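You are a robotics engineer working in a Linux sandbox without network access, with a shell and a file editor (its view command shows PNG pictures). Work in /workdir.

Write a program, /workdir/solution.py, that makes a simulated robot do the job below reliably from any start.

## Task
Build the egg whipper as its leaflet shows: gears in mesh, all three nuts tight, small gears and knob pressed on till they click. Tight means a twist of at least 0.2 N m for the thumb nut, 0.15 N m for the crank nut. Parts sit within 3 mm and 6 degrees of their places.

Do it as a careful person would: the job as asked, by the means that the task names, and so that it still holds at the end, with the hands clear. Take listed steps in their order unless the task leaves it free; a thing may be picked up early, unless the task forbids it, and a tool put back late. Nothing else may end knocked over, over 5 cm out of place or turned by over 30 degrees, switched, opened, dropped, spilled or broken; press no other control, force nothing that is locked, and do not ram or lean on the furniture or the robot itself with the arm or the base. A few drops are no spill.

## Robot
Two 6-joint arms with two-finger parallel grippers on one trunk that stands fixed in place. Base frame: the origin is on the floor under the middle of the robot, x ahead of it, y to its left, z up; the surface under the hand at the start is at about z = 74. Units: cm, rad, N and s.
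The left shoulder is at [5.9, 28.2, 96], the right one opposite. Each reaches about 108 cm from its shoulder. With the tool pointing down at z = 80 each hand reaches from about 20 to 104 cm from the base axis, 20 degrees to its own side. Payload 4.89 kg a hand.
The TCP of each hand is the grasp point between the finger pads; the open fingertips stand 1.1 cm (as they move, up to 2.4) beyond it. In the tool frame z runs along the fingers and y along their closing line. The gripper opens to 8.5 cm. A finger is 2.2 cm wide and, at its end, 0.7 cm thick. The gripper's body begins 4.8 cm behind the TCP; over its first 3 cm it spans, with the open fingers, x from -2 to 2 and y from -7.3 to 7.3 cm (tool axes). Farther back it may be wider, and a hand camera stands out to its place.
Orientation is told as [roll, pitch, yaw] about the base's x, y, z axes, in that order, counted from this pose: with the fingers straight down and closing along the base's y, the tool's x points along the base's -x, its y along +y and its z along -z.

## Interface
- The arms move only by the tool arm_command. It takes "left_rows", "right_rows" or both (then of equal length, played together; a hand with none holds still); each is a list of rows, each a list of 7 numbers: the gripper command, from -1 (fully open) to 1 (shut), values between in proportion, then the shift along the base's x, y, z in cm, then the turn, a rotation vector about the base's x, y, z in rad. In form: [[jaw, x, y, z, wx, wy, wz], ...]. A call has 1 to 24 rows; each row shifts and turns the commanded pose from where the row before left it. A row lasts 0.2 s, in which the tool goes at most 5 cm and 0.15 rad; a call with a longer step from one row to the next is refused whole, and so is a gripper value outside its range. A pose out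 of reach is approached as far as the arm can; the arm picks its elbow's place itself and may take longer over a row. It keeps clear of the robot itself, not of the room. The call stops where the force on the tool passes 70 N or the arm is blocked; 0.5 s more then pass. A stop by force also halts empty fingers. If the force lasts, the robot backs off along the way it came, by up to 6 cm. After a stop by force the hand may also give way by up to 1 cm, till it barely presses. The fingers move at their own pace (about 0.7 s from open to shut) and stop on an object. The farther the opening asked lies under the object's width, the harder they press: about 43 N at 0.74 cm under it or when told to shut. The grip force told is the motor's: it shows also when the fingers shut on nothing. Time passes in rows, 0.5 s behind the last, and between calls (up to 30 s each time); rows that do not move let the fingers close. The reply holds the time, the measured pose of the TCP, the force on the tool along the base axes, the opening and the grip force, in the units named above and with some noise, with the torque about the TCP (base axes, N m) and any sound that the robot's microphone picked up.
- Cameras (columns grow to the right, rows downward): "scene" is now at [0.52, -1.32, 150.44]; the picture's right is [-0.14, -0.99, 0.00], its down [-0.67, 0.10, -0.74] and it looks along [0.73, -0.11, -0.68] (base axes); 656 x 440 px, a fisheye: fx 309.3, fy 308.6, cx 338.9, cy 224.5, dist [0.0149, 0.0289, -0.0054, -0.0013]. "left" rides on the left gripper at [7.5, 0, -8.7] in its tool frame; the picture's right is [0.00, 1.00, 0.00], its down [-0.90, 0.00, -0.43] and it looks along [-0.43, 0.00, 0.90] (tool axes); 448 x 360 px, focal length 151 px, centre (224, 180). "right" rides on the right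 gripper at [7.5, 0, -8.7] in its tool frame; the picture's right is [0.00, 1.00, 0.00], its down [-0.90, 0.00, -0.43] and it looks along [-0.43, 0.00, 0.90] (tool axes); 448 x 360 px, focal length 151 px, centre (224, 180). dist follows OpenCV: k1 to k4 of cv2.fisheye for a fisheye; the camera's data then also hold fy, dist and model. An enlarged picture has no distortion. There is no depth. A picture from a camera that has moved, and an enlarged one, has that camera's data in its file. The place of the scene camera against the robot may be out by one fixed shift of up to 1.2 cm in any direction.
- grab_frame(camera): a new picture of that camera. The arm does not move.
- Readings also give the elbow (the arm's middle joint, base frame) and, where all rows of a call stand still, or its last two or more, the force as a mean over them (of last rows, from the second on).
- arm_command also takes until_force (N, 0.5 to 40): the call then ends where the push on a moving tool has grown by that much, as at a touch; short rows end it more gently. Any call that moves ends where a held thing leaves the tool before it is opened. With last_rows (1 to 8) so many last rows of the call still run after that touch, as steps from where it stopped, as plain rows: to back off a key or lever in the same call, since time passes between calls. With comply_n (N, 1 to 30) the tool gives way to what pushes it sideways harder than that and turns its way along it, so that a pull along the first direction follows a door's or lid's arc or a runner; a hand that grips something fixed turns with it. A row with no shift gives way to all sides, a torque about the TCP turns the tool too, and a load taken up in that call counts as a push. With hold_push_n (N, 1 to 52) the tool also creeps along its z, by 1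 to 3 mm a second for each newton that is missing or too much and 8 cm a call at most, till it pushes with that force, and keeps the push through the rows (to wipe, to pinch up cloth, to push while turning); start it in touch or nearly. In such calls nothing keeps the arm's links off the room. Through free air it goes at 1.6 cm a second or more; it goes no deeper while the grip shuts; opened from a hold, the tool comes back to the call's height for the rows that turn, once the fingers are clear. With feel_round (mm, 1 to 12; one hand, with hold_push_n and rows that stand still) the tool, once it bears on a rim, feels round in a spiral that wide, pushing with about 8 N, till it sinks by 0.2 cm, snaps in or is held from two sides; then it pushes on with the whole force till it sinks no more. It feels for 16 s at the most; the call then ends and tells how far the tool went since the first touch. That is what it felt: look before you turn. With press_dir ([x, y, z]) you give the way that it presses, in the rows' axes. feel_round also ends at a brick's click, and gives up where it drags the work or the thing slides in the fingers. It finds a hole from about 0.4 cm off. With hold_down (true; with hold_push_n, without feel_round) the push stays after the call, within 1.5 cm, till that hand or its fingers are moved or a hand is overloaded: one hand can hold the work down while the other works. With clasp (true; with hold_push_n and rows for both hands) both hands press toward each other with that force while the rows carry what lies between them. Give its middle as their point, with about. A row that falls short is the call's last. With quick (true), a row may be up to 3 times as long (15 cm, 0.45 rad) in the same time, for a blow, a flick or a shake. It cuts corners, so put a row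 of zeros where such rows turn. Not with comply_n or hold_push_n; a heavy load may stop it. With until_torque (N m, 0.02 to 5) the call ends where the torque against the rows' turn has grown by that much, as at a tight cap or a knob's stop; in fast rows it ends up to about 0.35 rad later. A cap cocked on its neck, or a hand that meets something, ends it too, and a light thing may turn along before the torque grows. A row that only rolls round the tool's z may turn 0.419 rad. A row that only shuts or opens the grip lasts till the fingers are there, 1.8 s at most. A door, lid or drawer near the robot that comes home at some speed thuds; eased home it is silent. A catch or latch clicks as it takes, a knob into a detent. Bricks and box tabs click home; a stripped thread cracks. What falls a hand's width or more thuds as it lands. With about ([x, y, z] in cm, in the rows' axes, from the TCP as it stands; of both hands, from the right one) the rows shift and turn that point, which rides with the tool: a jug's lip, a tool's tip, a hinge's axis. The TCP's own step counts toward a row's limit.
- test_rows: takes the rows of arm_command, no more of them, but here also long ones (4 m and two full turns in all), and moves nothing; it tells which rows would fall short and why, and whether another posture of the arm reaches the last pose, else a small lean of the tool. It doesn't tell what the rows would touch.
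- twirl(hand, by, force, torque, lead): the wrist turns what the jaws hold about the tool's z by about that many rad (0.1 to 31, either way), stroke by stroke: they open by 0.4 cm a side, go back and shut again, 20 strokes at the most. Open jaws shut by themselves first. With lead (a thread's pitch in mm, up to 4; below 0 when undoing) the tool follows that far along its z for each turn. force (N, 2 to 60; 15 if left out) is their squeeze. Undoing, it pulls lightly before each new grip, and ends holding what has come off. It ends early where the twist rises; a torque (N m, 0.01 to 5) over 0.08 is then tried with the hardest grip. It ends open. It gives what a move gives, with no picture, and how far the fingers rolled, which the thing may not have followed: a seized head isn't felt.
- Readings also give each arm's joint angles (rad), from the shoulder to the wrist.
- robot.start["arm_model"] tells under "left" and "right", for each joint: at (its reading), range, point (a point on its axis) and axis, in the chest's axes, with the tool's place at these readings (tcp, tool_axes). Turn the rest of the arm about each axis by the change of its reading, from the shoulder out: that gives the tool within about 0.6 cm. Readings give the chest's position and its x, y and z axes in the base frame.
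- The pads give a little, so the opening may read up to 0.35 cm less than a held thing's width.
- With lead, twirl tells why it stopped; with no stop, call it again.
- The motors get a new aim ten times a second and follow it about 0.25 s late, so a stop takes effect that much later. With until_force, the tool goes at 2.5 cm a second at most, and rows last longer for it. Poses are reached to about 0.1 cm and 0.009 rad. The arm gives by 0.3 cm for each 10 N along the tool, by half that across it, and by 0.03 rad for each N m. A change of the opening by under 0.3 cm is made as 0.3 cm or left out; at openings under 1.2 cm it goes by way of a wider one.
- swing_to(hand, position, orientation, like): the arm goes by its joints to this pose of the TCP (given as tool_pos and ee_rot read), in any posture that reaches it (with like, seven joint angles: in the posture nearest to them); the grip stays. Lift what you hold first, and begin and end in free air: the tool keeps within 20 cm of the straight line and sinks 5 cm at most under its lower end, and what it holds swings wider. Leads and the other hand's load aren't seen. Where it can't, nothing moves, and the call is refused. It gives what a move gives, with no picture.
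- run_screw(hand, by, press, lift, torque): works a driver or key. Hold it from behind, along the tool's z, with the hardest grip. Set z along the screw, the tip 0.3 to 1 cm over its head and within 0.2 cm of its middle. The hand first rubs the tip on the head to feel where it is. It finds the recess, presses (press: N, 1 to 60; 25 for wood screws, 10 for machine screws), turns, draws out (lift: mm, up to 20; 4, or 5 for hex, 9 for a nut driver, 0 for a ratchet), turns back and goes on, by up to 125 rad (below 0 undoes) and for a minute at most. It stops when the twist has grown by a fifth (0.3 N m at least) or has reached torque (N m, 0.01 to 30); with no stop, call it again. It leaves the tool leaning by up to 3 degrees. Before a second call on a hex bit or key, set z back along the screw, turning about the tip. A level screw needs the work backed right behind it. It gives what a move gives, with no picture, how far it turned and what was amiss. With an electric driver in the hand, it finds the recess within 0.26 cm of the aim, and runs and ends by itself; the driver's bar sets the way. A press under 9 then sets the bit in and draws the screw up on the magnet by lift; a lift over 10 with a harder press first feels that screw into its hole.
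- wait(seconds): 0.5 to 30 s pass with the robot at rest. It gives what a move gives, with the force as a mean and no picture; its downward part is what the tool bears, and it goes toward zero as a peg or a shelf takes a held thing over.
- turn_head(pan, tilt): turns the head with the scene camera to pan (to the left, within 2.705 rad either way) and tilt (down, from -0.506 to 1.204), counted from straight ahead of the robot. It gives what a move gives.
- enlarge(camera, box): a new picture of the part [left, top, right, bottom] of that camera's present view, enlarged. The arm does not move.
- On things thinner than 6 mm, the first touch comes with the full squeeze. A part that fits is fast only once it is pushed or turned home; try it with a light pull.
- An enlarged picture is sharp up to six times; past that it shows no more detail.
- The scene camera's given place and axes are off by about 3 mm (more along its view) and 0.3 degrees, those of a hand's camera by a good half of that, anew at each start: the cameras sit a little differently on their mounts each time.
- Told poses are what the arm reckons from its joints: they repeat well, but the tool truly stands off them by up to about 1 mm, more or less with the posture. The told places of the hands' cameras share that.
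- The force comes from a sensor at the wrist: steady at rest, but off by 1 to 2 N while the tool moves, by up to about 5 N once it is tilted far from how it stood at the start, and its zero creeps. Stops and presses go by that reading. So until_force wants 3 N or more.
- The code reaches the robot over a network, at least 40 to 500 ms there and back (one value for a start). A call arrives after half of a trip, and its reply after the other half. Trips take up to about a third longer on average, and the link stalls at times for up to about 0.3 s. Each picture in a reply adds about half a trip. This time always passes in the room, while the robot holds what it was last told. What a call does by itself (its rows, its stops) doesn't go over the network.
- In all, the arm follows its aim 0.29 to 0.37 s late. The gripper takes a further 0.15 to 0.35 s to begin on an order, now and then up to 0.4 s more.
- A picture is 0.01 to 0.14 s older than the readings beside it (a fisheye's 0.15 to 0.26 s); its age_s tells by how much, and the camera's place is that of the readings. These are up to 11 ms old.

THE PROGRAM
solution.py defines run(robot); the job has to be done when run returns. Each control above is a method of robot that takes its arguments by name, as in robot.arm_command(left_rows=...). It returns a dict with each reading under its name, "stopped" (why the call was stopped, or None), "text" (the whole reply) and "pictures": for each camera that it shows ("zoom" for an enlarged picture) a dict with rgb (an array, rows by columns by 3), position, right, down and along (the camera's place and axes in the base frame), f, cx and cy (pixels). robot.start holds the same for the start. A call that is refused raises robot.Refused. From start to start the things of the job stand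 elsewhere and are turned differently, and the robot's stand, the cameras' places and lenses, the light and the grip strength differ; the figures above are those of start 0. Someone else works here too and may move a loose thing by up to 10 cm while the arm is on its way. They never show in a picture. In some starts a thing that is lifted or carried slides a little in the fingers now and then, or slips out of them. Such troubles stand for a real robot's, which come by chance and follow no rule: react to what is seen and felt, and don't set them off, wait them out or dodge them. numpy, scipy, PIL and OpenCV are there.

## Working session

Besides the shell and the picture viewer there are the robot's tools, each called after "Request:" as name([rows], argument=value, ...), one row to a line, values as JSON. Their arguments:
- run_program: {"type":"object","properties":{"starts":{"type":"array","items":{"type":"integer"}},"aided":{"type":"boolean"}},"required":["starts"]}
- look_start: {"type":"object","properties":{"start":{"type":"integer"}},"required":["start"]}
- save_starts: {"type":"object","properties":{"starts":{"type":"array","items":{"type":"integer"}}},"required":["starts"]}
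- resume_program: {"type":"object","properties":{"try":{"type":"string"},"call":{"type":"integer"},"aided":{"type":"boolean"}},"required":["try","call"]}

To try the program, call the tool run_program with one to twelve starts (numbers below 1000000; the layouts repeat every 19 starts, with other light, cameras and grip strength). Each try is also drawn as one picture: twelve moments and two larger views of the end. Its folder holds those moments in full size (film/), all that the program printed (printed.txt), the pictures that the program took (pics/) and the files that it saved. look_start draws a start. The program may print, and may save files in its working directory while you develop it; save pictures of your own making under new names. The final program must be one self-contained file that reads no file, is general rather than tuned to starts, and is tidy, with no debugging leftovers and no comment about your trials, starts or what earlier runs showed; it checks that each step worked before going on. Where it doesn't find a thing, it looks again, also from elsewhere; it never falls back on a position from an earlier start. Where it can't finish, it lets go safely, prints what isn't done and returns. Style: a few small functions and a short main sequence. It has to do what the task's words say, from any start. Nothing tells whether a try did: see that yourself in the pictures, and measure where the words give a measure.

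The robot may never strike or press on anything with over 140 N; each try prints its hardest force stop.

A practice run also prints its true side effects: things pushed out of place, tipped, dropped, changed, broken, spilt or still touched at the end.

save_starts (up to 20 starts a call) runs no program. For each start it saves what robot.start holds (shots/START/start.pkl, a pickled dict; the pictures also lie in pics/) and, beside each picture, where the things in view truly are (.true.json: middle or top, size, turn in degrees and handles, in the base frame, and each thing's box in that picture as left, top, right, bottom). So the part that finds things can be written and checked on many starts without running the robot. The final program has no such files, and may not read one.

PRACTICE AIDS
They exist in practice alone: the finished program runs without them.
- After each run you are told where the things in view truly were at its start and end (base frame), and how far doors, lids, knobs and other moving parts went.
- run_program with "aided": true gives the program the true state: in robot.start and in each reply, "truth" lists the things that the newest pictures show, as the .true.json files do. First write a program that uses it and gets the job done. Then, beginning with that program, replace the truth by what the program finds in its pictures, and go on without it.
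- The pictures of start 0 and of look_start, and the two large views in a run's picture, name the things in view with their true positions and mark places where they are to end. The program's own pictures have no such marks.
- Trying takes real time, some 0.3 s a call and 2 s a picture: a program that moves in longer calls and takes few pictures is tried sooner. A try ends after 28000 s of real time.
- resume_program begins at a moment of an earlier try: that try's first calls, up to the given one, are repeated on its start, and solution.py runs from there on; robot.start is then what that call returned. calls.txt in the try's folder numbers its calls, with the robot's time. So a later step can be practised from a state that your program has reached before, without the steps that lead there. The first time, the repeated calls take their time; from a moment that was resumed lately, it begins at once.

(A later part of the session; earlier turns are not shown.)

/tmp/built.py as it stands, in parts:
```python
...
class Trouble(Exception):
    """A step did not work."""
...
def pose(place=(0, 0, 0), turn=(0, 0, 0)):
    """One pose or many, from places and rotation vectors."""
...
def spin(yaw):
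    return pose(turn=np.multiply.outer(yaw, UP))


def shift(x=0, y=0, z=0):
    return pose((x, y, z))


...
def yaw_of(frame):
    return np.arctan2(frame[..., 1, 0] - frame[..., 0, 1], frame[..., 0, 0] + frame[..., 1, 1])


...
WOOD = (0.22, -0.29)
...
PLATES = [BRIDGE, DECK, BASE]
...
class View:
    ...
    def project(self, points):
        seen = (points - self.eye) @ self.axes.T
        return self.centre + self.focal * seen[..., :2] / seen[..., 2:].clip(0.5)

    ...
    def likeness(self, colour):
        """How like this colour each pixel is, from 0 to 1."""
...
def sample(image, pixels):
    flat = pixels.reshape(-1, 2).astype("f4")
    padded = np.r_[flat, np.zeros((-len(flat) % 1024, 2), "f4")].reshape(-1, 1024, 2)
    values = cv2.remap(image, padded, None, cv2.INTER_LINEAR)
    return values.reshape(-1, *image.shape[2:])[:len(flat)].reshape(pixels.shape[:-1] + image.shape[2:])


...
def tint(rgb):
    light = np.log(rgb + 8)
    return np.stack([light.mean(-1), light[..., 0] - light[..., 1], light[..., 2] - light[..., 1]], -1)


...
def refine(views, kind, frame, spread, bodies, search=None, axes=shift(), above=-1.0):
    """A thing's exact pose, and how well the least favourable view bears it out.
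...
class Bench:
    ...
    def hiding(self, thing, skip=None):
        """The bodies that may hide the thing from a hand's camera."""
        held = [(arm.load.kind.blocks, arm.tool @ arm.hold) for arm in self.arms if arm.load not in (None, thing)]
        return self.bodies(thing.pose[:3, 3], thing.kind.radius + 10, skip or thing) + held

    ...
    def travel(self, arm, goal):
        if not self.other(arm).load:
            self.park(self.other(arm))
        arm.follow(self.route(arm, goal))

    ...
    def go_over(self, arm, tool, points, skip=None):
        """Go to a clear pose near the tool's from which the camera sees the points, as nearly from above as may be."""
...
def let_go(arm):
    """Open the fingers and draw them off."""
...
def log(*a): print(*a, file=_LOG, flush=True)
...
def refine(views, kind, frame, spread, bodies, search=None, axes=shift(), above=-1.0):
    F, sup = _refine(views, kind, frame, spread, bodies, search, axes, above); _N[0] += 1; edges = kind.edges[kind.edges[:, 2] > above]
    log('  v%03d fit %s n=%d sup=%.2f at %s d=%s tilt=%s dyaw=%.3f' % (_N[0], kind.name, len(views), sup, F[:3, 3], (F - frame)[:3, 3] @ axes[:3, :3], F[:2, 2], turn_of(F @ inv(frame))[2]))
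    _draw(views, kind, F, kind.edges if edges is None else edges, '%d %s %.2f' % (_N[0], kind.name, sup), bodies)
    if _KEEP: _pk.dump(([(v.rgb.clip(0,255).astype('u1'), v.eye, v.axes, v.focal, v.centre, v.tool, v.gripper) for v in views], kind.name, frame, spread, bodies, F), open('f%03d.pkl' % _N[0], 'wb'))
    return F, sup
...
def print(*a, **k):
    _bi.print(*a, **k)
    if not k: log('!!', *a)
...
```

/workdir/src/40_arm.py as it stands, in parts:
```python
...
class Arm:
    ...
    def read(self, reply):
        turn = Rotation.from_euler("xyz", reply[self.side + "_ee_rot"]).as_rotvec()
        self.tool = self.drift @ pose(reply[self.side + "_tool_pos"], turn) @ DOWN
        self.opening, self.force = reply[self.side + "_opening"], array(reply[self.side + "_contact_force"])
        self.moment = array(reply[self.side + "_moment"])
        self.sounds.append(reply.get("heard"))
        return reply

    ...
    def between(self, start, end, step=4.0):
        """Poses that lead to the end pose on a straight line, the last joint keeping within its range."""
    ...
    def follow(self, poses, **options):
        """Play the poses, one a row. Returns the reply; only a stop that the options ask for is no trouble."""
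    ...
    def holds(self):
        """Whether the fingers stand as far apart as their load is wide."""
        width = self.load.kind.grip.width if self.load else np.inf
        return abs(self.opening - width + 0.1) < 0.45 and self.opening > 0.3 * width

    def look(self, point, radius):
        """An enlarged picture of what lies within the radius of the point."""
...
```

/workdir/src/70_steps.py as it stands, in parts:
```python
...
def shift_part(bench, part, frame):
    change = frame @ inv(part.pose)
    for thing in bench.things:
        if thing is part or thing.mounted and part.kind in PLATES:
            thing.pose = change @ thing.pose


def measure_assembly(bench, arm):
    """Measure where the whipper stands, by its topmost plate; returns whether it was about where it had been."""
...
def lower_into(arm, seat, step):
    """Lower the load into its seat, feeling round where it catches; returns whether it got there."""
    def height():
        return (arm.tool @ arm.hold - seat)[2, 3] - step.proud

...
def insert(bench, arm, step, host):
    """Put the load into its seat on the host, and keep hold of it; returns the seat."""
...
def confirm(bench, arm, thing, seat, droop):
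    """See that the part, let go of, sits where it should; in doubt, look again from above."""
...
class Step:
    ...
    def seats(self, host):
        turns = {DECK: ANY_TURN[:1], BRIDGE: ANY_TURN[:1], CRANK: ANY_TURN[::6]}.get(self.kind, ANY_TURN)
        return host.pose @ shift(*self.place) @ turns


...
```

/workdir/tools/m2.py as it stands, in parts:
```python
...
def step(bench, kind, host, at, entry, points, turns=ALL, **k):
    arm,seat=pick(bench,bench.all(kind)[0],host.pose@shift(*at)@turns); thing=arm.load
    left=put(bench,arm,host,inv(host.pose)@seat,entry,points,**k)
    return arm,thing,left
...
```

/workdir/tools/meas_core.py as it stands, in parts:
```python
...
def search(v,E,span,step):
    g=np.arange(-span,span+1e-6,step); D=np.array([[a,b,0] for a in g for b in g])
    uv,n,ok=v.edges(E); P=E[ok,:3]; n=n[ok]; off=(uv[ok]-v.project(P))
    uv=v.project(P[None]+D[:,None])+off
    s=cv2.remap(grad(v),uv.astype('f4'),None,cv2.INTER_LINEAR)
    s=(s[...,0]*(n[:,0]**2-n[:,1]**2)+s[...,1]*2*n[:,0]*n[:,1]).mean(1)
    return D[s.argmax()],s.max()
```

```bash
cd /workdir && awk '/-- step 13/{f=1} f{print}' runs/024_start3/log.txt | cut -c1-190 | head -64
```

```text
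-- step 13 crank nut call 356
  v165 fit crank nut n=1 sup=1.00 at [72.11   7.927 73.979] d=[ 0.016 -0.009 -0.021] tilt=[-0. -0.] dyaw=0.000
  pick left crank nut [72.11   7.927 73.979] tilt 0
  v166 fit crank nut n=2 sup=0.00 at [72.109  7.927 73.975] d=[-0.    -0.    -0.004] tilt=[-0. -0.] dyaw=0.000
  v167 fit crank nut n=1 sup=0.00 at [72.11   7.927 73.979] d=[0. 0. 0.] tilt=[-0. -0.] dyaw=0.000
!! Trouble: the crank nut has moved.
  #362 r856 wait {'seconds': 0.5} z=112.04 F=[ 0.2  0.1 -1. ] M=[-0.01  0.03  0.  ] open=2.60  
  #363 r856 wait {'seconds': 0.5} z=112.04 F=[ 0.1 -0.3 -1. ] M=[0.05 0.01 0.  ] open=2.60  
-- step 13 crank nut call 363
  v168 fit crank nut n=1 sup=1.00 at [76.199 15.485 74.011] d=[ 0.034 -0.003  0.011] tilt=[ 0. -0.] dyaw=-0.000
  pick left crank nut [76.199 15.485 74.011] tilt 0
  v169 fit crank nut n=2 sup=0.98 at [76.186 15.499 74.037] d=[-0.013  0.015  0.026] tilt=[-0. -0.] dyaw=-0.000
  v170 fit crank nut n=1 sup=0.94 at [76.246 15.505 73.987] d=[ 0.006 -0.052 -0.007] tilt=[-0.004  0.   ] dyaw=0.000
  held open=2.48
  v171 fit bridge n=1 sup=0.91 at [59.185  4.969 86.428] d=[0.022 0.024 0.001] tilt=[-0.  0.] dyaw=0.000
  v172 fit large gear n=1 sup=0.96 at [62.9    8.23  83.728] d=[ 0.004 -0.002  0.001] tilt=[-0.  0.] dyaw=-0.000
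  v173 fit crank nut n=1 sup=0.94 at [67.204 14.383 95.817] d=[-0.002 -0.005 -0.002] tilt=[ 0.002 -0.006] dyaw=-0.000
  v174 fit crank nut n=1 sup=0.92 at [62.848  8.17  93.811] d=[-0.003 -0.002 -0.002] tilt=[-0.    -0.003] dyaw=-0.000
  v175 fit crank nut n=1 sup=0.92 at [62.864  8.307 93.808] d=[-0.002  0.001 -0.001] tilt=[-0.001 -0.003] dyaw=-0.000
  v176 fit crank nut n=1 sup=0.90 at [62.899  8.233 93.812] d=[-0.002 -0.001 -0.   ] tilt=[-0.002 -0.004] dyaw=-0.000
  lined [0.001 0.001] [ 4.205 -2.053  1.63 ]
  #386 r875 arm_c {'until_force': 6.0} z=95.03 F=[0.4 0.5 1.2] M=[0.02 0.07 0.  ] open=2.48 stopped in row 7 (left hand): FORCE 
  left [-0.001  0.045  0.584] True
  #389 r1024 twirl {'hand': 'left', 'by': 31.0, 'torque': 0.22, 'lead': 1.25} z=94.86 F=[ 0.5  0.  -0.1] M=[0.01 0.08 0.  ] open=3.76  [('fingers rolled', 19.548), ('strokes', 7)]
  #390 r1138 twirl {'hand': 'left', 'by': 31.0, 'torque': 0.22, 'lead': 1.25} z=94.83 F=[ 1.1  0.8 -0.1] M=[-0.1   0.15 -0.01] open=3.76  [('fingers rolled', 15.882), ('strokes', 6)]
  #391 r1228 twirl {'hand': 'left', 'by': 31.0, 'torque': 0.22, 'lead': 1.25} z=94.79 F=[-0.1  0.4 -0.1] M=[-0.04 -0.01 -0.01] open=3.72 the twist at the wrist rose to the torque asked for [
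  #394 r1269 twirl {'hand': 'left', 'by': 3.2039617395278435} z=94.83 F=[ 0.6 -0.4  0.1] M=[ 0.05  0.08 -0.02] open=3.63  [('fingers rolled', 3.211), ('strokes', 3)]
  v177 fit crank nut n=1 sup=0.96 at [62.85   8.19  91.751] d=[ 0.058 -0.027 -0.017] tilt=[-0.003  0.007] dyaw=0.000
   TRUE crank nut W [-3.665  3.289 18.478] yaw -22.0 tilt 0 [91.7, 93.3]
== s13 done: call 397 t=1074.2 real=1271
-- step 14 knob call 397
  v178 fit knob n=1 sup=0.85 at [84.3   38.813 75.178] d=[0.002 0.005 0.028] tilt=[0.147 0.987] dyaw=-0.003
  v179 fit knob n=1 sup=0.67 at [84.623 41.653 75.139] d=[-0.165 -0.513 -0.011] tilt=[-0.147 -0.987] dyaw=-0.003
  v180 fit knob n=1 sup=0.44 at [84.307 39.938 74.006] d=[ 0.047 -0.049  0.006] tilt=[ 0. -0.] dyaw=-0.000
  v181 overview
  pick left knob [84.3   38.813 75.178] tilt 49
  v182 fit knob n=2 sup=0.74 at [84.308 38.831 75.159] d=[ 0.008  0.018 -0.019] tilt=[0.158 0.986] dyaw=-0.011
  v183 fit knob n=1 sup=0.89 at [84.344 38.833 75.166] d=[ 0.044  0.02  -0.012] tilt=[0.146 0.987] dyaw=0.001
  v184 fit knob n=1 sup=0.83 at [84.357 38.833 75.156] d=[-0.02   0.007 -0.024] tilt=[0.148 0.987] dyaw=-0.000
  held open=2.56
  v185 fit knob n=1 sup=0.80 at [84.362 38.822 78.151] d=[-0.003 -0.001  0.   ] tilt=[0.149 0.987] dyaw=-0.000
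  v186 fit knob n=1 sup=0.80 at [58.439 27.359 75.937] d=[0.004 0.001 0.005] tilt=[-0.003 -0.006] dyaw=0.000
  #421 r1303 arm_c {'until_force': 5.0} z=77.96 F=[0.1 0.1 1.7] M=[-0.04  0.   -0.05] open=2.56 stopped in row 7 (left hand): FORCE 
  #422 r1304 arm_c {'until_force': 5.0} z=77.96 F=[0.3 0.  1.7] M=[-0.01  0.01 -0.03] open=2.56 stopped in row 3 (left hand): FORCE 
  set down at [58.554 27.458 74.   ] axis [0. 0. 1.]
  v187 fit knob n=1 sup=0.15 at [56.213 24.913 75.15 ] d=[ 0.102 -0.1   -0.   ] tilt=[ 0.366 -0.929] dyaw=0.006
  v188 fit knob n=1 sup=0.19 at [57.652 21.211 75.15 ] d=[ 0.316 -0.637  0.   ] tilt=[-0.307  0.95 ] dyaw=-0.057
  v189 fit knob n=1 sup=0.13 at [55.719 24.146 74.001] d=[-0.005 -0.004  0.001] tilt=[-0. -0.] dyaw=-0.000
  v190 fit knob n=1 sup=1.00 at [58.469 27.579 74.034] d=[-0.085  0.121  0.034] tilt=[-0.  0.] dyaw=-0.000
  pick left knob [58.469 27.579 74.034] tilt 0
  v191 fit knob n=2 sup=0.86 at [58.469 27.589 74.067] d=[0.001 0.01  0.033] tilt=[-0.  0.] dyaw=-0.000
  #435 r1316 arm_c {'until_force': 5.0} z=77.65 F=[0.2 0.5 1.1] M=[-0.04  0.05 -0.01] open=3.99 stopped in row 10 (left hand): FORCE 
  #436 r1316 arm_c {'until_force': 5.0} z=77.65 F=[0.1 0.2 1.6] M=[ 0.02  0.04 -0.01] open=3.99 stopped in row 3 (left hand): FORCE 
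!! Trouble: the fingers met something beside the knob.
  #438 r1318 wait {'seconds': 0.5} z=111.84 F=[ 0.2  0.2 -0.9] M=[-0.03  0.03  0.  ] open=0.00  
  #439 r1319 wait {'seconds': 0.5} z=111.84 F=[ 0.2  0.1 -1.2] M=[-0.01  0.03  0.  ] open=0.00  
-- step 14 knob call 439
  v192 fit knob n=1 sup=0.26 at [58.301 26.18  75.153] d=[ 0.776 -0.463  0.003] tilt=[-0.111 -0.992] dyaw=0.386
  v193 fit knob n=1 sup=0.24 at [56.493 23.968 75.149] d=[ 0.588  0.307 -0.001] tilt=[0.456 0.888] dyaw=0.024
  v194 fit knob n=1 sup=0.22 at [55.946 23.722 73.997] d=[ 0.093 -0.193 -0.003] tilt=[ 0. -0.] dyaw=0.000
  v195 fit knob n=1 sup=1.00 at [58.488 27.543 74.077] d=[ 0.019 -0.046  0.01 ] tilt=[-0.  0.] dyaw=-0.000
  pick left knob [58.488 27.543 74.077] tilt 0
  v196 fit knob n=2 sup=0.84 at [58.472 27.57  74.081] d=[-0.016  0.028  0.004] tilt=[-0. -0.] dyaw=-0.000
  #450 r1329 arm_c {'until_force': 5.0} z=77.67 F=[0.3 0.5 1.3] M=[-0.03  0.1   0.  ] open=3.99 stopped in row 10 (left hand): FORCE 
```

```bash
cd /workdir && grep -n -B7 -A26 -m1 "held thing left" runs/024_start3/log.txt | cut -c1-150; echo; for s in 8 11 13 14 15 17 18 3; do echo -n "$s: "; awk '/-- step 9 /{f=1} /-- step 12 /{f=0} f' runs/024_start$s/log.txt | grep -E "fit base|left \[|feel_round" | sed -E 's/.*fit base n=1 sup=([0-9.]+).*d=\[ *([-0-9.]+) +([-0-9.]+).*/B\1(\2,\3)/; s/.*feel_round.*/FEEL/; s/ +left \[ *([-0-9.]+) +([-0-9.]+).*/L(\1,\2)/' | tr '\n' ' '; echo; done
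```

```text
111-== s04 done: call 138 t=214.4 real=217
112--- step 5 small gear call 138
113-  v065 fit small gear n=1 sup=1.00 at [43.024  5.951 74.039] d=[-0.012 -0.017  0.039] tilt=[ 0. -0.] dyaw=-0.007
114-  pick left small gear [43.024  5.951 74.039] tilt 0
115-  v066 fit small gear n=2 sup=0.79 at [43.031  5.957 74.048] d=[0.007 0.006 0.009] tilt=[ 0. -0.] dyaw=0.005
116-  v067 fit small gear n=1 sup=0.81 at [43.042  5.951 74.037] d=[-0.008  0.033 -0.003] tilt=[ 0.001 -0.001] dyaw=-0.009
117-  held open=1.72
118:  #150 r230 arm_c {} z=92.93 F=[0.5 0.4 0. ] M=[-0.06  0.07  0.  ] open=0.00 stopped in row 8 (left hand): the held thing left the tool; the comma
119-!! Trouble: the left arm stopped: stopped in row 8 (left hand): the held thing left the tool; the commanded pose is now the measured one.
120-  #151 r231 wait {'seconds': 0.5} z=111.94 F=[-0.1 -0.6 -0.8] M=[ 0.09 -0.02 -0.01] open=2.75  
121-  #152 r231 wait {'seconds': 0.5} z=111.94 F=[-0.3 -0.3 -1.2] M=[ 0.04 -0.04 -0.01] open=2.75  
122--- step 5 small gear call 154
123-  v068 overview
124-  v069 fit small gear n=1 sup=0.92 at [46.425  5.791 74.035] d=[-0.    -0.01   0.035] tilt=[0. 0.] dyaw=0.007
125-  v070 fit small gear n=1 sup=0.90 at [46.438  5.793 75.57 ] d=[ 0.015 -0.016 -0.03 ] tilt=[-0. -0.] dyaw=0.000
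126-  pick left small gear [46.425  5.791 74.035] tilt 0
127-  v071 fit small gear n=2 sup=0.83 at [46.426  5.793 74.03 ] d=[ 0.     0.003 -0.005] tilt=[0. 0.] dyaw=-0.001
128-  v072 fit small gear n=1 sup=0.81 at [46.437  5.753 74.035] d=[-0.005 -0.028 -0.001] tilt=[0.    0.002] dyaw=0.001
129-  held open=1.81
130-  v073 fit deck n=1 sup=0.88 at [59.227  4.937 83.201] d=[ 0.007 -0.001  0.01 ] tilt=[0. 0.] dyaw=0.007
131-  v074 fit beater n=1 sup=1.00 at [57.058  3.042 77.236] d=[-0.066  0.036 -0.016] tilt=[-0.  0.] dyaw=0.000
132-  v075 fit small gear n=1 sup=1.00 at [57.33   7.281 84.546] d=[-0.061  0.023  0.002] tilt=[-0. -0.] dyaw=-0.084
133-  v076 fit small gear n=1 sup=0.79 at [64.38   4.323 88.747] d=[-0.     0.002  0.   ] tilt=[-0.003  0.   ] dyaw=-0.001
134-  v077 fit small gear n=1 sup=0.83 at [64.373  4.322 88.752] d=[ 0.007  0.002 -0.005] tilt=[-0.001  0.001] dyaw=-0.007
135-  v078 fit small gear n=1 sup=0.80 at [64.39   4.329 88.735] d=[-0.011  0.006  0.012] tilt=[-0.005 -0.002] dyaw=-0.002
136-  v079 fit small gear n=1 sup=0.84 at [64.354  4.302 88.784] d=[ 0.03  -0.014 -0.037] tilt=[-0.002  0.01 ] dyaw=0.015
137-  v080 fit small gear n=1 sup=0.78 at [57.023  3.06  86.748] d=[0.001 0.001 0.001] tilt=[-0.001 -0.007] dyaw=-0.001
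138-  v081 fit small gear n=1 sup=0.80 at [57.013  3.06  86.753] d=[ 0.011  0.001 -0.004] tilt=[ 0.002 -0.007] dyaw=-0.006
139-  v082 fit small gear n=1 sup=0.78 at [57.019  3.065 86.744] d=[0.005 0.006 0.005] tilt=[ 0.002 -0.01 ] dyaw=-0.002
140-  v083 fit small gear n=1 sup=0.80 at [57.083  3.056 86.69 ] d=[-0.059 -0.006  0.058] tilt=[-0.014 -0.003] dyaw=0.020
141-  v084 fit small gear n=1 sup=0.76 at [56.997  3.011 86.714] d=[-0.     0.001  0.   ] tilt=[0.001 0.002] dyaw=-0.001
142-  v085 fit small gear n=1 sup=0.76 at [56.987  3.011 86.718] d=[ 0.01   0.002 -0.004] tilt=[0.004 0.002] dyaw=-0.006
143-  v086 fit small gear n=1 sup=0.79 at [56.984  3.017 86.721] d=[ 0.012  0.008 -0.007] tilt=[ 0.005 -0.002] dyaw=-0.002
144-  v087 fit small gear n=1 sup=0.75 at [56.959  3.007 86.746] d=[ 0.038 -0.002 -0.032] tilt=[0.01  0.004] dyaw=-0.007

8: B0.79(-0.03,-0.027) FEEL L(-0.43,0.172) B1.00(-0.4,0.112) L(0.059,0.036) B0.93(-0.182,0.069) L(-0.031,-0.021) 
11: B0.75(-0.01,-0.062) L(0.01,-0.025) B0.97(0.065,-0.003) L(-0.01,-0.028) B1.00(0.01,0.032) L(-0.023,-0.009) 
13: B0.79(0.,0.108) L(0.118,0.023) B1.00(0.125,0.038) L(-0.046,0.021) B1.00(0.016,-0.039) L(-0.015,0.029) 
14: B0.39(0.002,0.228) FEEL FEEL L(-0.536,-0.154) B1.00(0.008,0.028) L(0.027,0.062) B0.12(0.121,0.074) FEEL L(-0.517,-0.083) 
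15: B0.81(0.028,-0.027) L(0.05,0.006) B1.00(-0.062,-0.017) L(0.023,-0.016) B1.00(0.062,-0.035) L(0.033,-0.058) 
17: B0.81(-0.026,-0.068) L(0.026,-0.016) B1.00(-0.015,0.072) L(0.032,-0.026) B1.00(-0.002,0.025) L(-0.039,-0.02) 
18: B0.88(-0.021,-0.075) L(0.017,-0.083) B1.00(0.037,0.088) L(0.068,0.016) B1.00(0.05,0.05) L(0.027,0.007) 
3: B0.67(0.015,0.028) FEEL L(-0.065,0.056) B1.00(-0.115,-0.01) L(0.012,-0.037) B1.00(0.042,-0.021) L(0.025,0.042) 
```

```bash
cd /workdir && for s in 8 14 3; do echo == $s; awk '/-- step 9 /{f=1} /-- step 10 /{f=0} f' runs/024_start$s/log.txt | cut -c1-230 | sed 's/  */ /g' | tail -n +4; done
```

```text
== 8
 v108 fit bridge n=2 sup=0.96 at [78.077 26.462 75.47 ] d=[ 0.008 0.014 -0.029] tilt=[ 0.007 -0.01 ] dyaw=-0.000
 v109 fit bridge n=1 sup=0.76 at [78.082 26.486 75.453] d=[0.007 0.026 0.011] tilt=[ 0.008 -0.007] dyaw=0.002
 v110 fit bridge n=1 sup=0.81 at [78.097 26.462 75.384] d=[-0.018 0.04 0.079] tilt=[0.006 0.002] dyaw=-0.002
 v111 fit bridge n=1 sup=0.79 at [78.099 26.463 75.396] d=[-0.018 0.042 0.067] tilt=[0.011 0.002] dyaw=-0.001
 v112 fit bridge n=1 sup=0.79 at [78.1 26.463 75.383] d=[-0.017 0.042 0.081] tilt=[0.005 0.003] dyaw=-0.002
 held open=5.80
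 v113 fit deck n=1 sup=0.98 at [71.666 -1.451 83.223] d=[-0.016 0.09 0.007] tilt=[-0. 0.] dyaw=0.007
 v114 fit base n=1 sup=0.79 at [71.646 -1.464 74.023] d=[-0.03 -0.027 -0.001] tilt=[-0. -0.] dyaw=-0.000
 v115 fit bridge n=1 sup=0.77 at [63.648 -9.03 95.798] d=[-0.004 -0.001 0.003] tilt=[0.002 0. ] dyaw=-0.001
 v116 fit bridge n=1 sup=0.77 at [63.644 -9.049 95.777] d=[-0.023 -0.005 0.025] tilt=[ 0.001 -0. ] dyaw=-0.001
 v117 fit bridge n=1 sup=0.78 at [63.645 -9.049 95.781] d=[-0.023 -0.004 0.021] tilt=[ 0.004 -0.001] dyaw=-0.001
 v118 fit bridge n=1 sup=0.78 at [63.645 -9.048 95.777] d=[-0.022 -0.004 0.025] tilt=[ 0.002 -0. ] dyaw=-0.001
 v119 fit bridge n=1 sup=0.79 at [71.65 -1.454 93.848] d=[-0.002 -0. 0.001] tilt=[0.002 0. ] dyaw=0.000
 v120 fit bridge n=1 sup=0.77 at [71.65 -1.466 93.835] d=[-0.014 -0. 0.014] tilt=[0.002 0. ] dyaw=0.001
 v121 fit bridge n=1 sup=0.79 at [71.649 -1.466 93.844] d=[-0.014 -0.001 0.005] tilt=[ 0.006 -0.001] dyaw=0.001
 v122 fit bridge n=1 sup=0.78 at [71.65 -1.466 93.842] d=[-0.014 -0. 0.008] tilt=[ 0.004 -0. ] dyaw=0.001
 lined [0.009 0.011] [-0.09 2.341 -1.113]
 #272 r394 arm_c {'until_force': 6.0} z=88.50 F=[ 0.9 -0.2 -1.7] M=[0.02 0.14 0.03] open=5.80 stopped in row 24 (left hand): FORCE 
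 #273 r396 arm_c {'until_force': 6.0} z=88.32 F=[ 1. -0.2 -1.8] M=[-0.02 0.16 0.05] open=5.80 stopped in row 4 (left hand): FORCE 
 #274 r433 arm_c {'hold_push_n': 8, 'feel_round': 3, 'press_dir': [0, 0, -1]} z=87.71 F=[ 8.9 -6.1 5. ] M=[ 0.01 0.06 -1.32] open=5.80 [('the left tool went since the first touch', [-0.44, 0.2, -0.23])]
 left [-0.43 0.172 -0.123] True
 v123 fit bridge n=1 sup=0.88 at [71.255 -1.381 86.332] d=[-0.084 -0.386 -0.09 ] tilt=[ 0.013 -0.01 ] dyaw=-0.001
 TRUE bridge plate W [-0.182 1.457 12.777] yaw -90.0 tilt 4 [86.2, 87.4]
== s09 done: call 277 t=486.3 real=437
== 14
 v100 fit bridge n=2 sup=0.98 at [73.308 19.895 75.47 ] d=[ 0.005 0.021 -0.012] tilt=[ 0.016 -0.008] dyaw=-0.001
 v101 fit bridge n=1 sup=0.86 at [73.334 19.873 75.467] d=[0.019 0.017 0.017] tilt=[ 0.02 -0.004] dyaw=-0.001
 held open=5.80
 v102 fit deck n=1 sup=1.00 at [66.842 -2.392 83.226] d=[ 0.376 0.123 -0.002] tilt=[-0.001 -0. ] dyaw=0.006
 v103 fit base n=1 sup=0.39 at [67.146 -2.041 74.025] d=[ 0.002 0.228 -0.002] tilt=[-0.001 -0.001] dyaw=0.000
 v104 fit bridge n=1 sup=0.84 at [70.983 -9.87 95.762] d=[-0.003 -0.005 -0.002] tilt=[-0. -0.006] dyaw=0.001
 v105 fit bridge n=1 sup=0.81 at [67.139 -2.248 93.855] d=[-0. -0.003 0. ] tilt=[-0.007 0. ] dyaw=0.000
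 v106 fit bridge n=1 sup=0.81 at [67.13 -2.286 93.861] d=[ 0. -0.001 0. ] tilt=[0.002 0. ] dyaw=-0.000
 lined [-0.001 -0.001] [-1.445 3.097 -2.401]
 #269 r413 arm_c {'until_force': 6.0} z=92.25 F=[ 0.8 -0.3 1.1] M=[ 0.1 -0.02 0. ] open=5.80 stopped in row 13 (left hand): FORCE 
 #270 r415 arm_c {'until_force': 6.0} z=92.18 F=[ 0.6 -0.3 0.2] M=[ 0.09 -0.03 0. ] open=5.80 stopped in row 3 (left hand): FORCE 
 #271 r443 arm_c {'hold_push_n': 8, 'feel_round': 3, 'press_dir': [0, 0, -1]} z=88.86 F=[ 0.6 -0.2 0.8] M=[-0.08 0.05 -0.01] open=5.80 stopped in row 2 (left hand): it sank and bears again, or is held from two sides; the comman
 #272 r458 arm_c {'hold_push_n': 8, 'feel_round': 3, 'press_dir': [0, 0, -1]} z=87.80 F=[ 0.1 -0.2 0.6] M=[-0.02 -0.02 -0.01] open=5.80 stopped in row 2 (left hand): it sank and bears again, or is held from two sides; the comman
 left [-0.536 -0.154 0.011] True
 v107 fit bridge n=1 sup=0.50 at [66.746 -2.262 86.31 ] d=[-0.027 -0.385 -0.116] tilt=[ 0.006 -0.004] dyaw=-0.018
 v108 fit bridge n=1 sup=0.62 at [66.759 -2.233 86.41 ] d=[-0.056 -0.372 -0.016] tilt=[ 0.003 -0.005] dyaw=-0.031
 TRUE bridge plate W [ 0.037 1.368 12.773] yaw -90.0 tilt 4 [86.1, 87.4]
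== s09 done: call 277 t=486.9 real=463
== 3
 v128 fit bridge n=2 sup=0.92 at [63.1 33.148 75.476] d=[0.012 0.021 0.002] tilt=[ 0.016 -0.004] dyaw=-0.001
 v129 fit bridge n=1 sup=0.81 at [63.146 33.142 75.459] d=[-0.008 0.039 -0. ] tilt=[0.018 0.004] dyaw=-0.001
 held open=5.80
 v130 fit deck n=1 sup=1.00 at [59.189 4.952 83.222] d=[ 0.013 0.016 -0.001] tilt=[-0. 0.] dyaw=-0.000
 v131 fit base n=1 sup=0.67 at [59.207 4.945 74.021] d=[ 0.015 0.028 -0.001] tilt=[0. 0.001] dyaw=0.000
 v132 fit bridge n=1 sup=0.81 at [62.708 -2.318 95.822] d=[-0. -0.007 0.002] tilt=[-0.002 0. ] dyaw=0.002
 v133 fit bridge n=1 sup=0.76 at [59.253 4.986 93.778] d=[-0. -0.002 0.001] tilt=[ 0.005 -0.001] dyaw=0.001
 v134 fit bridge n=1 sup=0.74 at [59.249 4.975 93.772] d=[-0.012 -0.005 0.006] tilt=[ 0.005 -0.002] dyaw=0.001
 v135 fit bridge n=1 sup=0.75 at [59.246 4.977 93.79 ] d=[-0.009 -0.009 -0.012] tilt=[ 0.009 -0.004] dyaw=0.001
 v136 fit bridge n=1 sup=0.74 at [59.249 4.95 93.757] d=[-0.036 -0.003 0.021] tilt=[ 0.007 -0.002] dyaw=-0.000
 lined [0.04 0.029] [2.07 4.969 1.517]
 #272 r371 arm_c {'until_force': 6.0} z=88.44 F=[-0.8 -0.7 4.3] M=[0.39 0.17 0.03] open=5.80 
 #273 r373 arm_c {'until_force': 6.0} z=88.29 F=[ 0. -0.7 1.8] M=[0.22 0.11 0.04] open=5.80 stopped in row 3 (left hand): FORCE 
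 #274 r375 arm_c {'until_force': 6.0} z=88.29 F=[ 0.4 -0.6 1.3] M=[0.06 0.1 0. ] open=5.80 stopped in row 3 (left hand): FORCE 
 #275 r393 arm_c {'hold_push_n': 8, 'feel_round': 3, 'press_dir': [0, 0, -1]} z=87.87 F=[ 1. -0.7 1.1] M=[-0.03 0.05 -0.05] open=5.80 stopped in row 2 (left hand): it sank and bears again, or is held from two sides; the comman
 left [-0.065 0.056 0.024] True
 v137 fit bridge n=1 sup=0.79 at [59.16 5.037 86.405] d=[-0.076 -0.059 -0.017] tilt=[ 0.016 -0.005] dyaw=-0.002
 TRUE bridge plate W [-0.079 1.786 12.779] yaw -94.0 tilt 4 [86.2, 87.4]
== s09 done: call 278 t=406.6 real=395
```

```bash
cd /workdir && awk '/-- step 9 /{exit} {print}' runs/024_start14/log.txt | grep -E "step|fit (base|deck)|left \[|feel_round|lined" | cut -c1-150 | sed 's/  */ /g; s/tilt=\[[^]]*\]//'
```

```text
 v002 fit base n=4 sup=0.56 at [67.18 -2.288 73.965] d=[-0.167 -0.013 -0.035]  dyaw=-0.007
 v003 fit base n=4 sup=0.87 at [67.278 -2.362 74.021] d=[ 0. -0.009 0.021]  dyaw=0.000
-- step 0 bowl call 27
 v008 fit base n=1 sup=0.89 at [67.272 -2.344 74.006] d=[-0.016 0.013 0.006]  dyaw=-0.000
 v009 fit base n=1 sup=0.99 at [67.278 -2.334 74.013] d=[0.006 0.011 0.008]  dyaw=-0.000
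 lined [0.027 0.014] [-1.77 -2.979 -0.376]
 left [ 0.116 -0.024 -0.184] True
-- step 1 deck call 48
 v014 fit deck n=1 sup=1.00 at [58.896 41.636 73.99 ] d=[-0.02 -0.025 -0.018]  dyaw=0.001
 v015 fit deck n=2 sup=0.97 at [58.895 41.633 73.993] d=[-0. -0.003 0.002]  dyaw=-0.000
 v016 fit deck n=1 sup=0.98 at [58.872 41.645 73.998] d=[ 0.008 -0.017 0.049]  dyaw=0.003
 v017 fit base n=1 sup=0.85 at [67.184 -2.309 74.018] d=[-0.094 0.025 0.005]  dyaw=0.001
 v018 fit base n=1 sup=0.81 at [67.169 -2.27 74.018] d=[-0.015 0.039 -0. ]  dyaw=-0.000
 v019 fit deck n=1 sup=0.96 at [75.549 -9.746 91.26 ] d=[0.01 0.001 0.005]  dyaw=0.001
 v020 fit deck n=1 sup=0.96 at [67.221 -2.221 89.409] d=[0.008 0.003 0.002]  dyaw=0.001
 v021 fit deck n=1 sup=0.97 at [67.219 -2.335 89.409] d=[0.004 0.001 0.003]  dyaw=0.001
 lined [ 0.052 -0.054] [1.731 1.018 4.966]
 #70 r159 arm_c {'hold_push_n': 8, 'feel_round': 3, 'press_dir': [0, 0, -1]} z=86.26 F=[-9.5 4.6 7.8] M=[-0.1 0.12 -0.44] open=0.64 [('the left 
 left [-0.292 -0.056 -0.084] True
 v022 fit deck n=1 sup=0.97 at [66.875 -2.393 83.205] d=[ 0.114 -0.292 -0.013]  dyaw=-0.009
-- step 2 beater call 73
 v027 fit deck n=1 sup=0.95 at [66.953 -2.546 83.217] d=[ 0.078 -0.153 -0.001]  dyaw=-0.001
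 v028 fit deck n=1 sup=1.00 at [66.92 -2.539 83.212] d=[-0.033 0.007 -0.004]  dyaw=0.000
 lined [-0.004 -0.018] [-0.447 0.132 -4.106]
 left [-0.049 -0.003 -0.052] True
-- step 3 beater call 95
 v036 fit deck n=1 sup=0.94 at [66.883 -2.569 83.209] d=[-0.037 -0.03 -0.003]  dyaw=-0.001
 v037 fit deck n=1 sup=1.00 at [66.868 -2.57 83.209] d=[-0.015 -0.001 0.001]  dyaw=-0.000
 lined [-0.058 0.006] [-3.726 -1.547 1.584]
 left [-0.019 0.015 -0.054] True
-- step 4 small gear call 137
 v045 fit deck n=1 sup=0.95 at [66.949 -2.534 83.215] d=[0.081 0.036 0.006]  dyaw=0.001
 lined [-0.03 0.012] [ 4.061 2.443 -3.521]
 left [-0.011 0.009 0.191] True
-- step 5 small gear call 158
 v053 fit deck n=1 sup=0.88 at [66.953 -2.534 83.223] d=[0.003 0. 0.008]  dyaw=-0.001
 lined [0.055 0.028] [1.956 1.451 0.155]
 left [0.033 0.042 0.188] True
-- step 6 large gear call 180
 v065 fit deck n=1 sup=0.93 at [66.979 -2.568 83.221] d=[ 0.026 -0.035 -0.002]  dyaw=-0.003
 v066 fit deck n=1 sup=1.00 at [66.947 -2.511 83.222] d=[-0.032 0.058 0. ]  dyaw=0.000
 lined [-0.03 -0.027] [-0.68 -3.697 -1.529]
 left [-0.005 -0.012 0.069] True
-- step 7 sleeve call 203
 v084 fit deck n=1 sup=0.92 at [66.858 -2.429 83.225] d=[-0.089 0.082 0.003]  dyaw=0.003
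 v085 fit base n=1 sup=1.00 at [67.216 -2.428 74.024] d=[ 0.059 -0.12 -0.001]  dyaw=-0.000
 lined [ 0.02 -0.039] [ 1.075 -1.384 -4.572]
 left [ 0.048 -0.072 -0.024] True
-- step 8 sleeve call 226
 v093 fit deck n=1 sup=0.93 at [66.844 -2.41 83.227] d=[-0.073 0.14 0.004]  dyaw=-0.006
 v094 fit base n=1 sup=0.70 at [66.769 -2.393 74.028] d=[-0.375 -0.104 0. ]  dyaw=-0.000
 lined [-0.017 -0.01 ] [-2.269 1.12 -3.184]
 #247 r387 arm_c {'hold_push_n': 8, 'feel_round': 3, 'press_dir': [0, 0, -1]} z=87.38 F=[-0.4 0.5 1.5] M=[-0.02 -0.05 -0.01] open=1.77 stopped in r
 left [-0.228 0.074 0.028] True
```

```bash
cd /workdir && cat > tools/feels.py <<'E'
"""feels.py RUN.. : every insertion that needed feel_round"""
import sys,glob,re
tot={}
for r in sys.argv[1:]:
    for f in sorted(glob.glob(f'/workdir/runs/{int(r):03d}_start*/log.txt')):
        cur=None
        for l in open(f):
            if l.startswith('-- step'): st=' '.join(l.split()[2:-2])
            if l.startswith('  lined'): cur=[re.sub(r' +',' ',l[8:].strip())]
            elif cur is not None and l.startswith('  #'):
                z=re.search(r'z=([\d.]+)',l).group(1)
                cur.append(('FEEL' if 'feel_round' in l else 'PUSH' if 'hold_push' in l else 't')+z+('s' if 'it sank' in l else '')+(' '+l.split("first touch',")[1][:22].replace(' ','').split(')')[0] if "first touch'" in l else ''))
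            elif cur is not None and l.startswith('  left'):
                k=st.split(' ',1)[1]; t=tot.setdefault(k,[0,0]); t[0]+=1
                if any(c[:4] in('FEEL','PUSH') for c in cur): t[1]+=1; print(f[14:25],st,' '.join(cur),re.sub(r' +',' ',l.strip()[4:]))
                cur=None
print(tot)
E
python3 tools/feels.py 19 20 24 | cut -c1-220
```

```text
019_start1/ 1 deck [ 0.003 -0.016] [ 0.875 -0.561 3.895] t90.20 FEEL86.31s [0.02,0.01,-3.76]  [ 0.091 0.077 -0.012] True
019_start4/ 9 bridge [0.057 0.018] [-3.58 3.147 3.752] t88.93 FEEL88.33s [-0.05,0.14,-0.02]  [ 0.013 0.143 -0.08 ] True
019_start7/ 9 bridge [ 0.024 -0.052] [1.052 0.255 2.789] t89.05 FEEL88.30s [-0.05,0.06,-0.59]  [-0.008 0.026 -0.031] True
020_start2/ 9 bridge [ 0.005 -0.041] [-2.85 1.235 3.014] t88.34 FEEL87.80s [-0.13,0.09,-0.1]  [-0.076 0.103 0.06 ] True
020_start3/ 14 knob [-0.065 0.017] [-5.729 -4.448 -3.499] t96.82 FEEL96.55 [-0.17,0.05,-0.22] FEEL96.43 [-0.11,0.04,-0.11]  [-0.276 0.163 2.247] False
020_start3/ 14 knob [ 0.015 -0.028] [-1.311 2.164 -2.843] t96.79 FEEL96.50 [-0.15,-0.07,-0.26] FEEL96.46 [0.12,-0.09,-0.05]  [-0.07 -0.275 2.032] False
020_start3/ 14 knob [-0.028 -0.012] [-2.732 -3.229 1.181] t96.81 FEEL96.54 [-0.15,0.04,-0.22] FEEL96.40 [0.04,0.11,-0.12]  [-0.124 0.15 2.089] False
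020_start5/ 1 deck [ 0.032 -0.007] [3.467 4.369 2.697] t90.04 FEEL86.29s [0.0,-0.15,-3.71]  [ 0.123 -0.069 0.227] True
020_start5/ 14 knob [ 0.002 -0.013] [1.176 2.46 1.5 ] t96.59 FEEL95.35 [-0.39,-0.18,-0.2]  [-0.483 -0.378 -0.04 ] True
020_start6/ 9 bridge [-0.056 -0.018] [5.346 0.112 2.835] t88.19 t88.19 FEEL87.77s [0.04,0.07,-0.39]  [0.008 0.006 0.008] True
024_start14 1 deck [ 0.052 -0.054] [1.731 1.018 4.966] t90.26 t90.11 FEEL86.26 [-0.37,0.15,-0.05]  [-0.292 -0.056 -0.084] True
024_start14 8 sleeve [-0.017 -0.01 ] [-2.269 1.12 -3.184] t91.90 t90.80 FEEL87.38s [-0.17,0.09,-3.43]  [-0.228 0.074 0.028] True
024_start14 9 bridge [-0.001 -0.001] [-1.445 3.097 -2.401] t92.25 t92.18 FEEL88.86s [0.02,-0.03,-3.31] FEEL87.80s [-0.59,-0.06,-1.04]  [-0.536 -0.154 0.011] True
024_start14 11 thumb nut [-0.042 0.02 ] [-1.711 2.869 0.788] t91.19 t91.18 FEEL90.79s [-0.59,-0.03,-0.4]  [-0.517 -0.083 0.791] True
024_start3/ 9 bridge [0.04 0.029] [2.07 4.969 1.517] t88.44 t88.29 t88.29 FEEL87.87s [-0.07,0.11,-0.43]  [-0.065 0.056 0.024] True
024_start8/ 9 bridge [0.009 0.011] [-0.09 2.341 -1.113] t88.50 t88.32 FEEL87.71 [-0.44,0.2,-0.23]  [-0.43 0.172 -0.123] True
{'bowl': [16, 0], 'deck': [16, 3], 'beater': [32, 0], 'small gear': [32, 0], 'large gear': [16, 0], 'sleeve': [32, 1], 'bridge': [16, 7], 'thumb nut': [32, 1], 'crank': [15, 0], 'crank nut': [13, 0], 'knob': [12, 4], 'fu
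```

```bash
cd /workdir && cat > /tmp/ed.py <<'E'
import cv2,numpy as np
out=[]
for f in ('runs/024_start3/v181.jpg','runs/024_start13/v001.jpg','runs/024_start8/v001.jpg','runs/024_start17/v001.jpg'):
    im=cv2.imread(f).astype('f4'); L=np.log(cv2.GaussianBlur(im,(0,0),0.8)+8).mean(2)
    d=abs(cv2.GaussianBlur(L,(0,0),1.5)-cv2.GaussianBlur(L,(0,0),5))
    o=im.copy(); o[d>0.025]=(255,0,0); o[d>0.04]=(0,0,255)
    out.append(cv2.resize(o[400:1150,100:1650],None,fx=.5,fy=.5,interpolation=cv2.INTER_AREA))
cv2.imwrite('/tmp/vv.png',np.vstack([np.hstack(out[:2]),np.hstack(out[2:])]))
E
python3 /tmp/ed.py
```

```text
[ WARN:0@0.348] global loadsave.cpp:1063 imwrite_ Unsupported depth image for selected encoder is fallbacked to CV_8U.
```

View /tmp/vv.png

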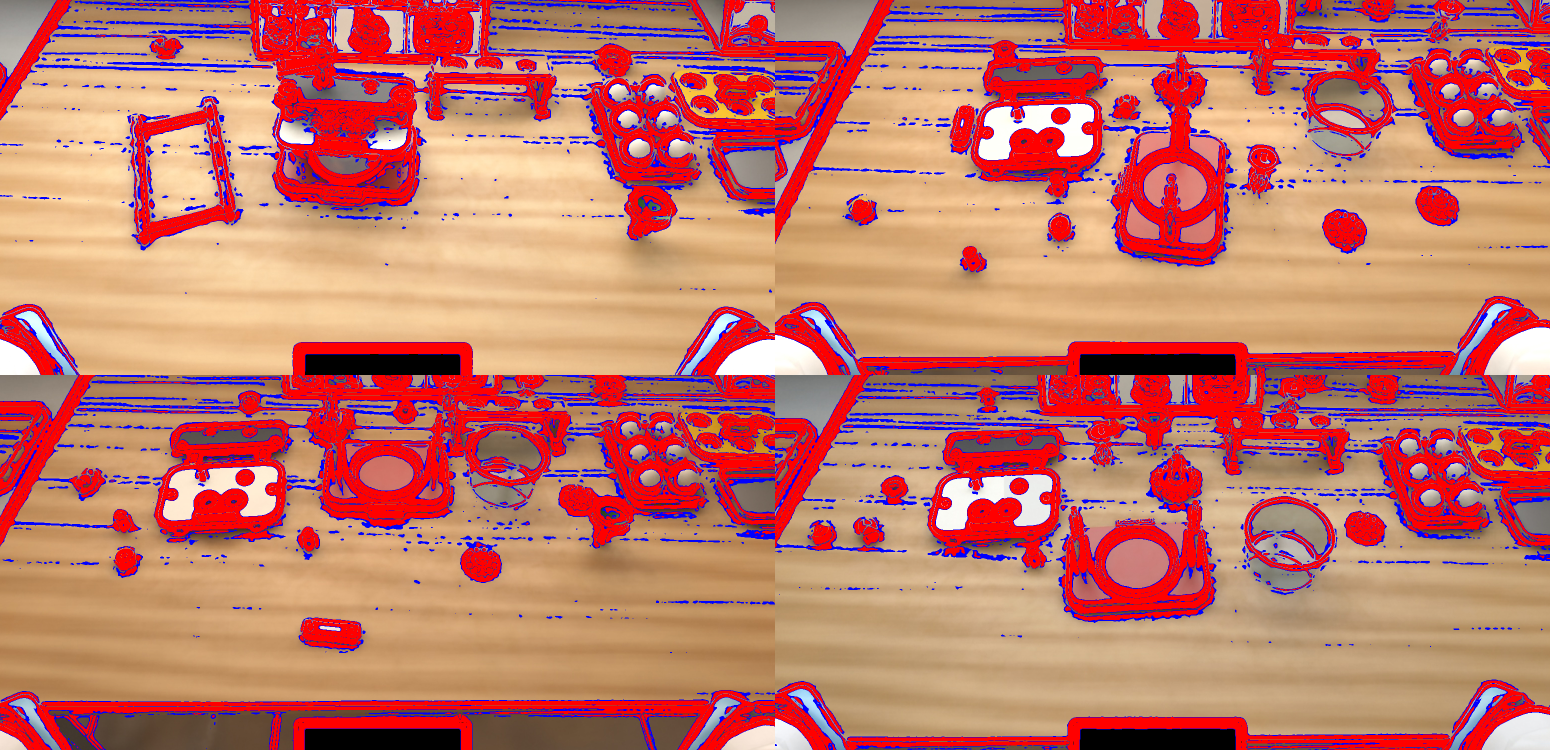

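```bash
cd /workdir && cat > /tmp/e4.py <<'E'
exec(open('/workdir/tools/ed.py').read())
s1('55_finding','''    bare = sample(view.likeness("bare"), view.project(places)) > 0.2
''','''    light = tint(view.rgb)[..., 0]
    smooth = abs(cv2.GaussianBlur(light, (0, 0), 1.5) - cv2.GaussianBlur(light, (0, 0), 5)) < 0.05
    bare = sample(view.likeness("bare") * smooth, view.project(places)) > 0.2
''')
s1('30_vision','''    table = np.median(small[norm(small[..., 1:] - WOOD, axis=2) < 0.13], 0)
''','''    wooden = small[norm(small[..., 1:] - WOOD, axis=2) < 0.13]
    table = np.median(wooden, 0) if len(wooden) else np.r_[np.median(small[..., 0]), WOOD]
''')
s1('50_bench','''        self.dropped = set()     # the names of parts that have been dropped
''','''        self.dropped = set()     # the names of parts that have been dropped
        self.tried = []          # the grasps that have been tried in the present step
''')
s1('60_hands','''        for i in np.argsort(costs)[:2]:
''','''        for tried in bench.tried:
            costs += (norm((tools - tried)[:, :3, 3], axis=1) < 1.5) * (tools[:, :3, 1] @ tried[:3, 1]) ** 4
        for i in np.argsort(costs)[:2]:
''')
s1('60_hands','''    bench.travel(arm, shift(z=above + 1) @ tool)
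    near''','''    bench.tried.append(tool)
    bench.travel(arm, shift(z=above + 1) @ tool)
    near''')
s1('70_steps','''    for _ in range(2):
        if height() > 0.3 and arm.holds():
            arm.follow([arm.aim] * 2, hold_push_n=8, feel_round=3, press_dir=[0, 0, -1])
''','''    for rows, feeling in ((14, {}), (2, {"feel_round": 3}), (2, {"feel_round": 3})):
        if height() > 0.3 and arm.holds():
            arm.follow([arm.aim] * rows, hold_push_n=8, press_dir=[0, 0, -1], **feeling)
''')
s1('70_steps','"""Lower the load into its seat, feeling round where it catches; returns whether it got there."""','"""Lower the load into its seat; where it catches, push gently, then feel round. Returns whether it got there."""')
s1('70_steps','''and keep hold of it; returns the seat."""''','''and keep hold of it."""''')
s1('70_steps','''        if lower_into(arm, seat, step):
            return seat
''','''        if lower_into(arm, seat, step):
            return
''')
between('src/70_steps.py','def confirm','# ------','''def confirm(bench, arm, thing, step, host):
    """See that the part, let go of, sits where it should; in doubt, measure the assembly and look again from above."""
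    spread = (0.2, 0.2, 0.3, 0.03, 0.03 + step.droop / 4, 0.03 + step.droop / 4)
    for in_doubt in (False, True):
        if in_doubt:
            bench.go_over(arm, arm.aim, thing.outline, thing)
            measure_assembly(bench, arm)
        seat = step.seats(host)[0]
        seat = seat if thing.kind in PLATES else seat @ spin(yaw_of(thing.pose) - yaw_of(seat))
        view = arm.look(thing.middle, thing.kind.span + 1)
        frame, support = refine([view], thing.kind, seat @ pose(turn=(0, step.droop, 0)), spread, bench.hiding(thing), axes=seat)
        if support > 0.55 and norm((frame - seat)[:3, 3]) < 0.45:
            thing.pose, thing.mounted = seat, True
            shift_part(bench, thing, shift(*frame[:2, 3], seat[2, 3]) @ spin(yaw_of(frame)))
            return
    raise Trouble(f"the {thing.kind.name} does not sit in its place")


''')
s1('70_steps','''    seat = insert(bench, arm, step, host)
    if step.finish:
        step.finish(bench, arm)
    confirm(bench, arm, let_go(arm), seat, step.droop)
''','''    insert(bench, arm, step, host)
    if step.finish:
        step.finish(bench, arm)
    confirm(bench, arm, let_go(arm), step, host)
    bench.tried.clear()
''')
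E
python3 /tmp/e4.py; for s in 8 11 13 15 17 18 3; do echo -n "$s: "; grep -B1 -E "^   TRUE|^== s" runs/024_start$s/log.txt | grep " fit " | sed -E 's/.*fit ([a-z ]+) n=1 sup=([0-9.]+).*d=\[ *([-0-9.]+) +([-0-9.]+) +([-0-9.]+).*/\1 \2 \3 \4 \5/' | awk '{n=NF; printf "%s %.2f/%.2f/%.2f|", substr($1,1,3), $(n-3), sqrt($(n-2)^2+$(n-1)^2), $n}'; echo; done
```

```text
8: bow 0.94/0.06/0.05|dec 0.96/0.02/0.03|bea 1.00/0.04/-0.03|bea 1.00/0.01/-0.04|sma 0.88/0.06/0.02|sma 0.85/0.10/0.10|lar 0.82/0.06/0.11|sle 0.95/0.02/0.06|sle 0.98/0.01/0.02|bri 0.88/0.40/-0.09|thu 1.00/0.05/-0.03|thu 0.99/0.06/-0.04|cra 0.97/0.06/0.15|cra 0.98/0.03/0.09|kno 0.84/0.08/0.05|fun 0.98/0.03/-0.09|str 1.00/0.06/-0.09|
11: bow 0.93/0.05/0.07|dec 0.93/0.05/0.07|bea 1.00/0.00/-0.10|bea 0.96/0.01/-0.07|sma 0.88/0.04/-0.01|sma 0.93/0.10/0.03|lar 0.79/0.02/0.09|sle 0.98/0.03/0.01|sle 0.94/0.06/0.06|bri 0.83/0.05/0.03|thu 1.00/0.01/-0.05|thu 1.00/0.03/-0.01|cra 0.97/0.07/0.14|cra 0.95/0.04/0.14|kno 0.86/0.09/0.04|fun 0.99/0.05/-0.13|str 0.99/0.05/-0.12|
13: bow 0.91/0.07/0.03|dec 0.94/0.11/0.03|bea 0.95/0.06/-0.06|bea 0.99/0.11/-0.08|sma 0.95/0.13/0.03|sma 0.73/0.09/-0.03|lar 0.80/0.02/0.08|sle 0.94/0.07/-0.04|sle 0.94/0.03/0.12|bri 0.86/0.10/-0.01|thu 1.00/0.05/-0.06|thu 1.00/0.04/-0.02|cra 0.93/0.08/0.10|cra 0.93/0.07/0.09|kno 0.88/0.05/0.06|fun 0.99/0.04/-0.12|str 1.00/0.04/-0.14|
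15: bow 0.85/0.07/0.04|dec 0.95/0.08/0.05|bea 0.96/0.03/-0.08|bea 0.96/0.05/-0.07|sma 0.88/0.06/-0.04|sma 0.86/0.04/0.03|lar 0.78/0.05/0.11|sle 0.94/0.04/0.03|sle 0.98/0.03/-0.01|bri 0.83/0.05/-0.01|thu 0.97/0.04/-0.01|thu 1.00/0.07/-0.04|cra 0.90/0.07/0.26|cra 0.96/0.09/0.07|kno 0.87/0.04/0.05|fun 0.99/0.07/-0.10|str 0.98/0.06/-0.11|
17: bow 0.87/0.12/0.02|dec 0.87/0.01/0.02|bea 1.00/0.04/-0.10|bea 1.00/0.01/-0.06|sma 0.97/0.03/0.03|sma 0.93/0.10/0.02|lar 0.80/0.07/0.09|sle 0.98/0.06/-0.02|sle 0.95/0.02/0.11|bri 0.83/0.05/-0.06|thu 0.99/0.05/0.01|thu 1.00/0.04/-0.06|cra 0.90/0.15/0.10|cra 0.91/0.08/0.02|kno 0.91/0.03/0.04|fun 0.99/0.01/-0.14|str 0.98/0.04/-0.17|
18: bow 0.92/0.13/0.08|dec 0.88/0.11/0.01|bea 0.98/0.06/-0.07|bea 0.96/0.01/-0.07|sma 0.77/0.08/-0.02|sma 0.94/0.07/0.07|lar 0.80/0.07/0.13|sle 1.00/0.05/-0.04|sle 1.00/0.07/0.05|bri 0.88/0.09/-0.03|thu 0.96/0.05/0.01|thu 1.00/0.08/-0.08|cra 0.88/0.06/0.19|cra 0.96/0.06/-0.02|kno 0.84/0.05/0.05|fun 0.99/0.07/-0.12|str 0.99/0.03/-0.14|
3: bow 0.86/0.05/0.06|dec 0.93/0.03/0.03|bea 0.95/0.04/-0.06|bea 0.96/0.05/-0.06|sma 0.68/0.07/0.04|sma 0.82/0.04/-0.02|lar 0.81/0.05/0.13|sle 0.94/0.06/0.10|sle 0.94/0.05/0.04|bri 0.79/0.10/-0.02|thu 0.99/0.04/-0.04|thu 1.00/0.09/-0.08|cra 0.92/0.05/0.08|cra 0.96/0.06/-0.02|
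```

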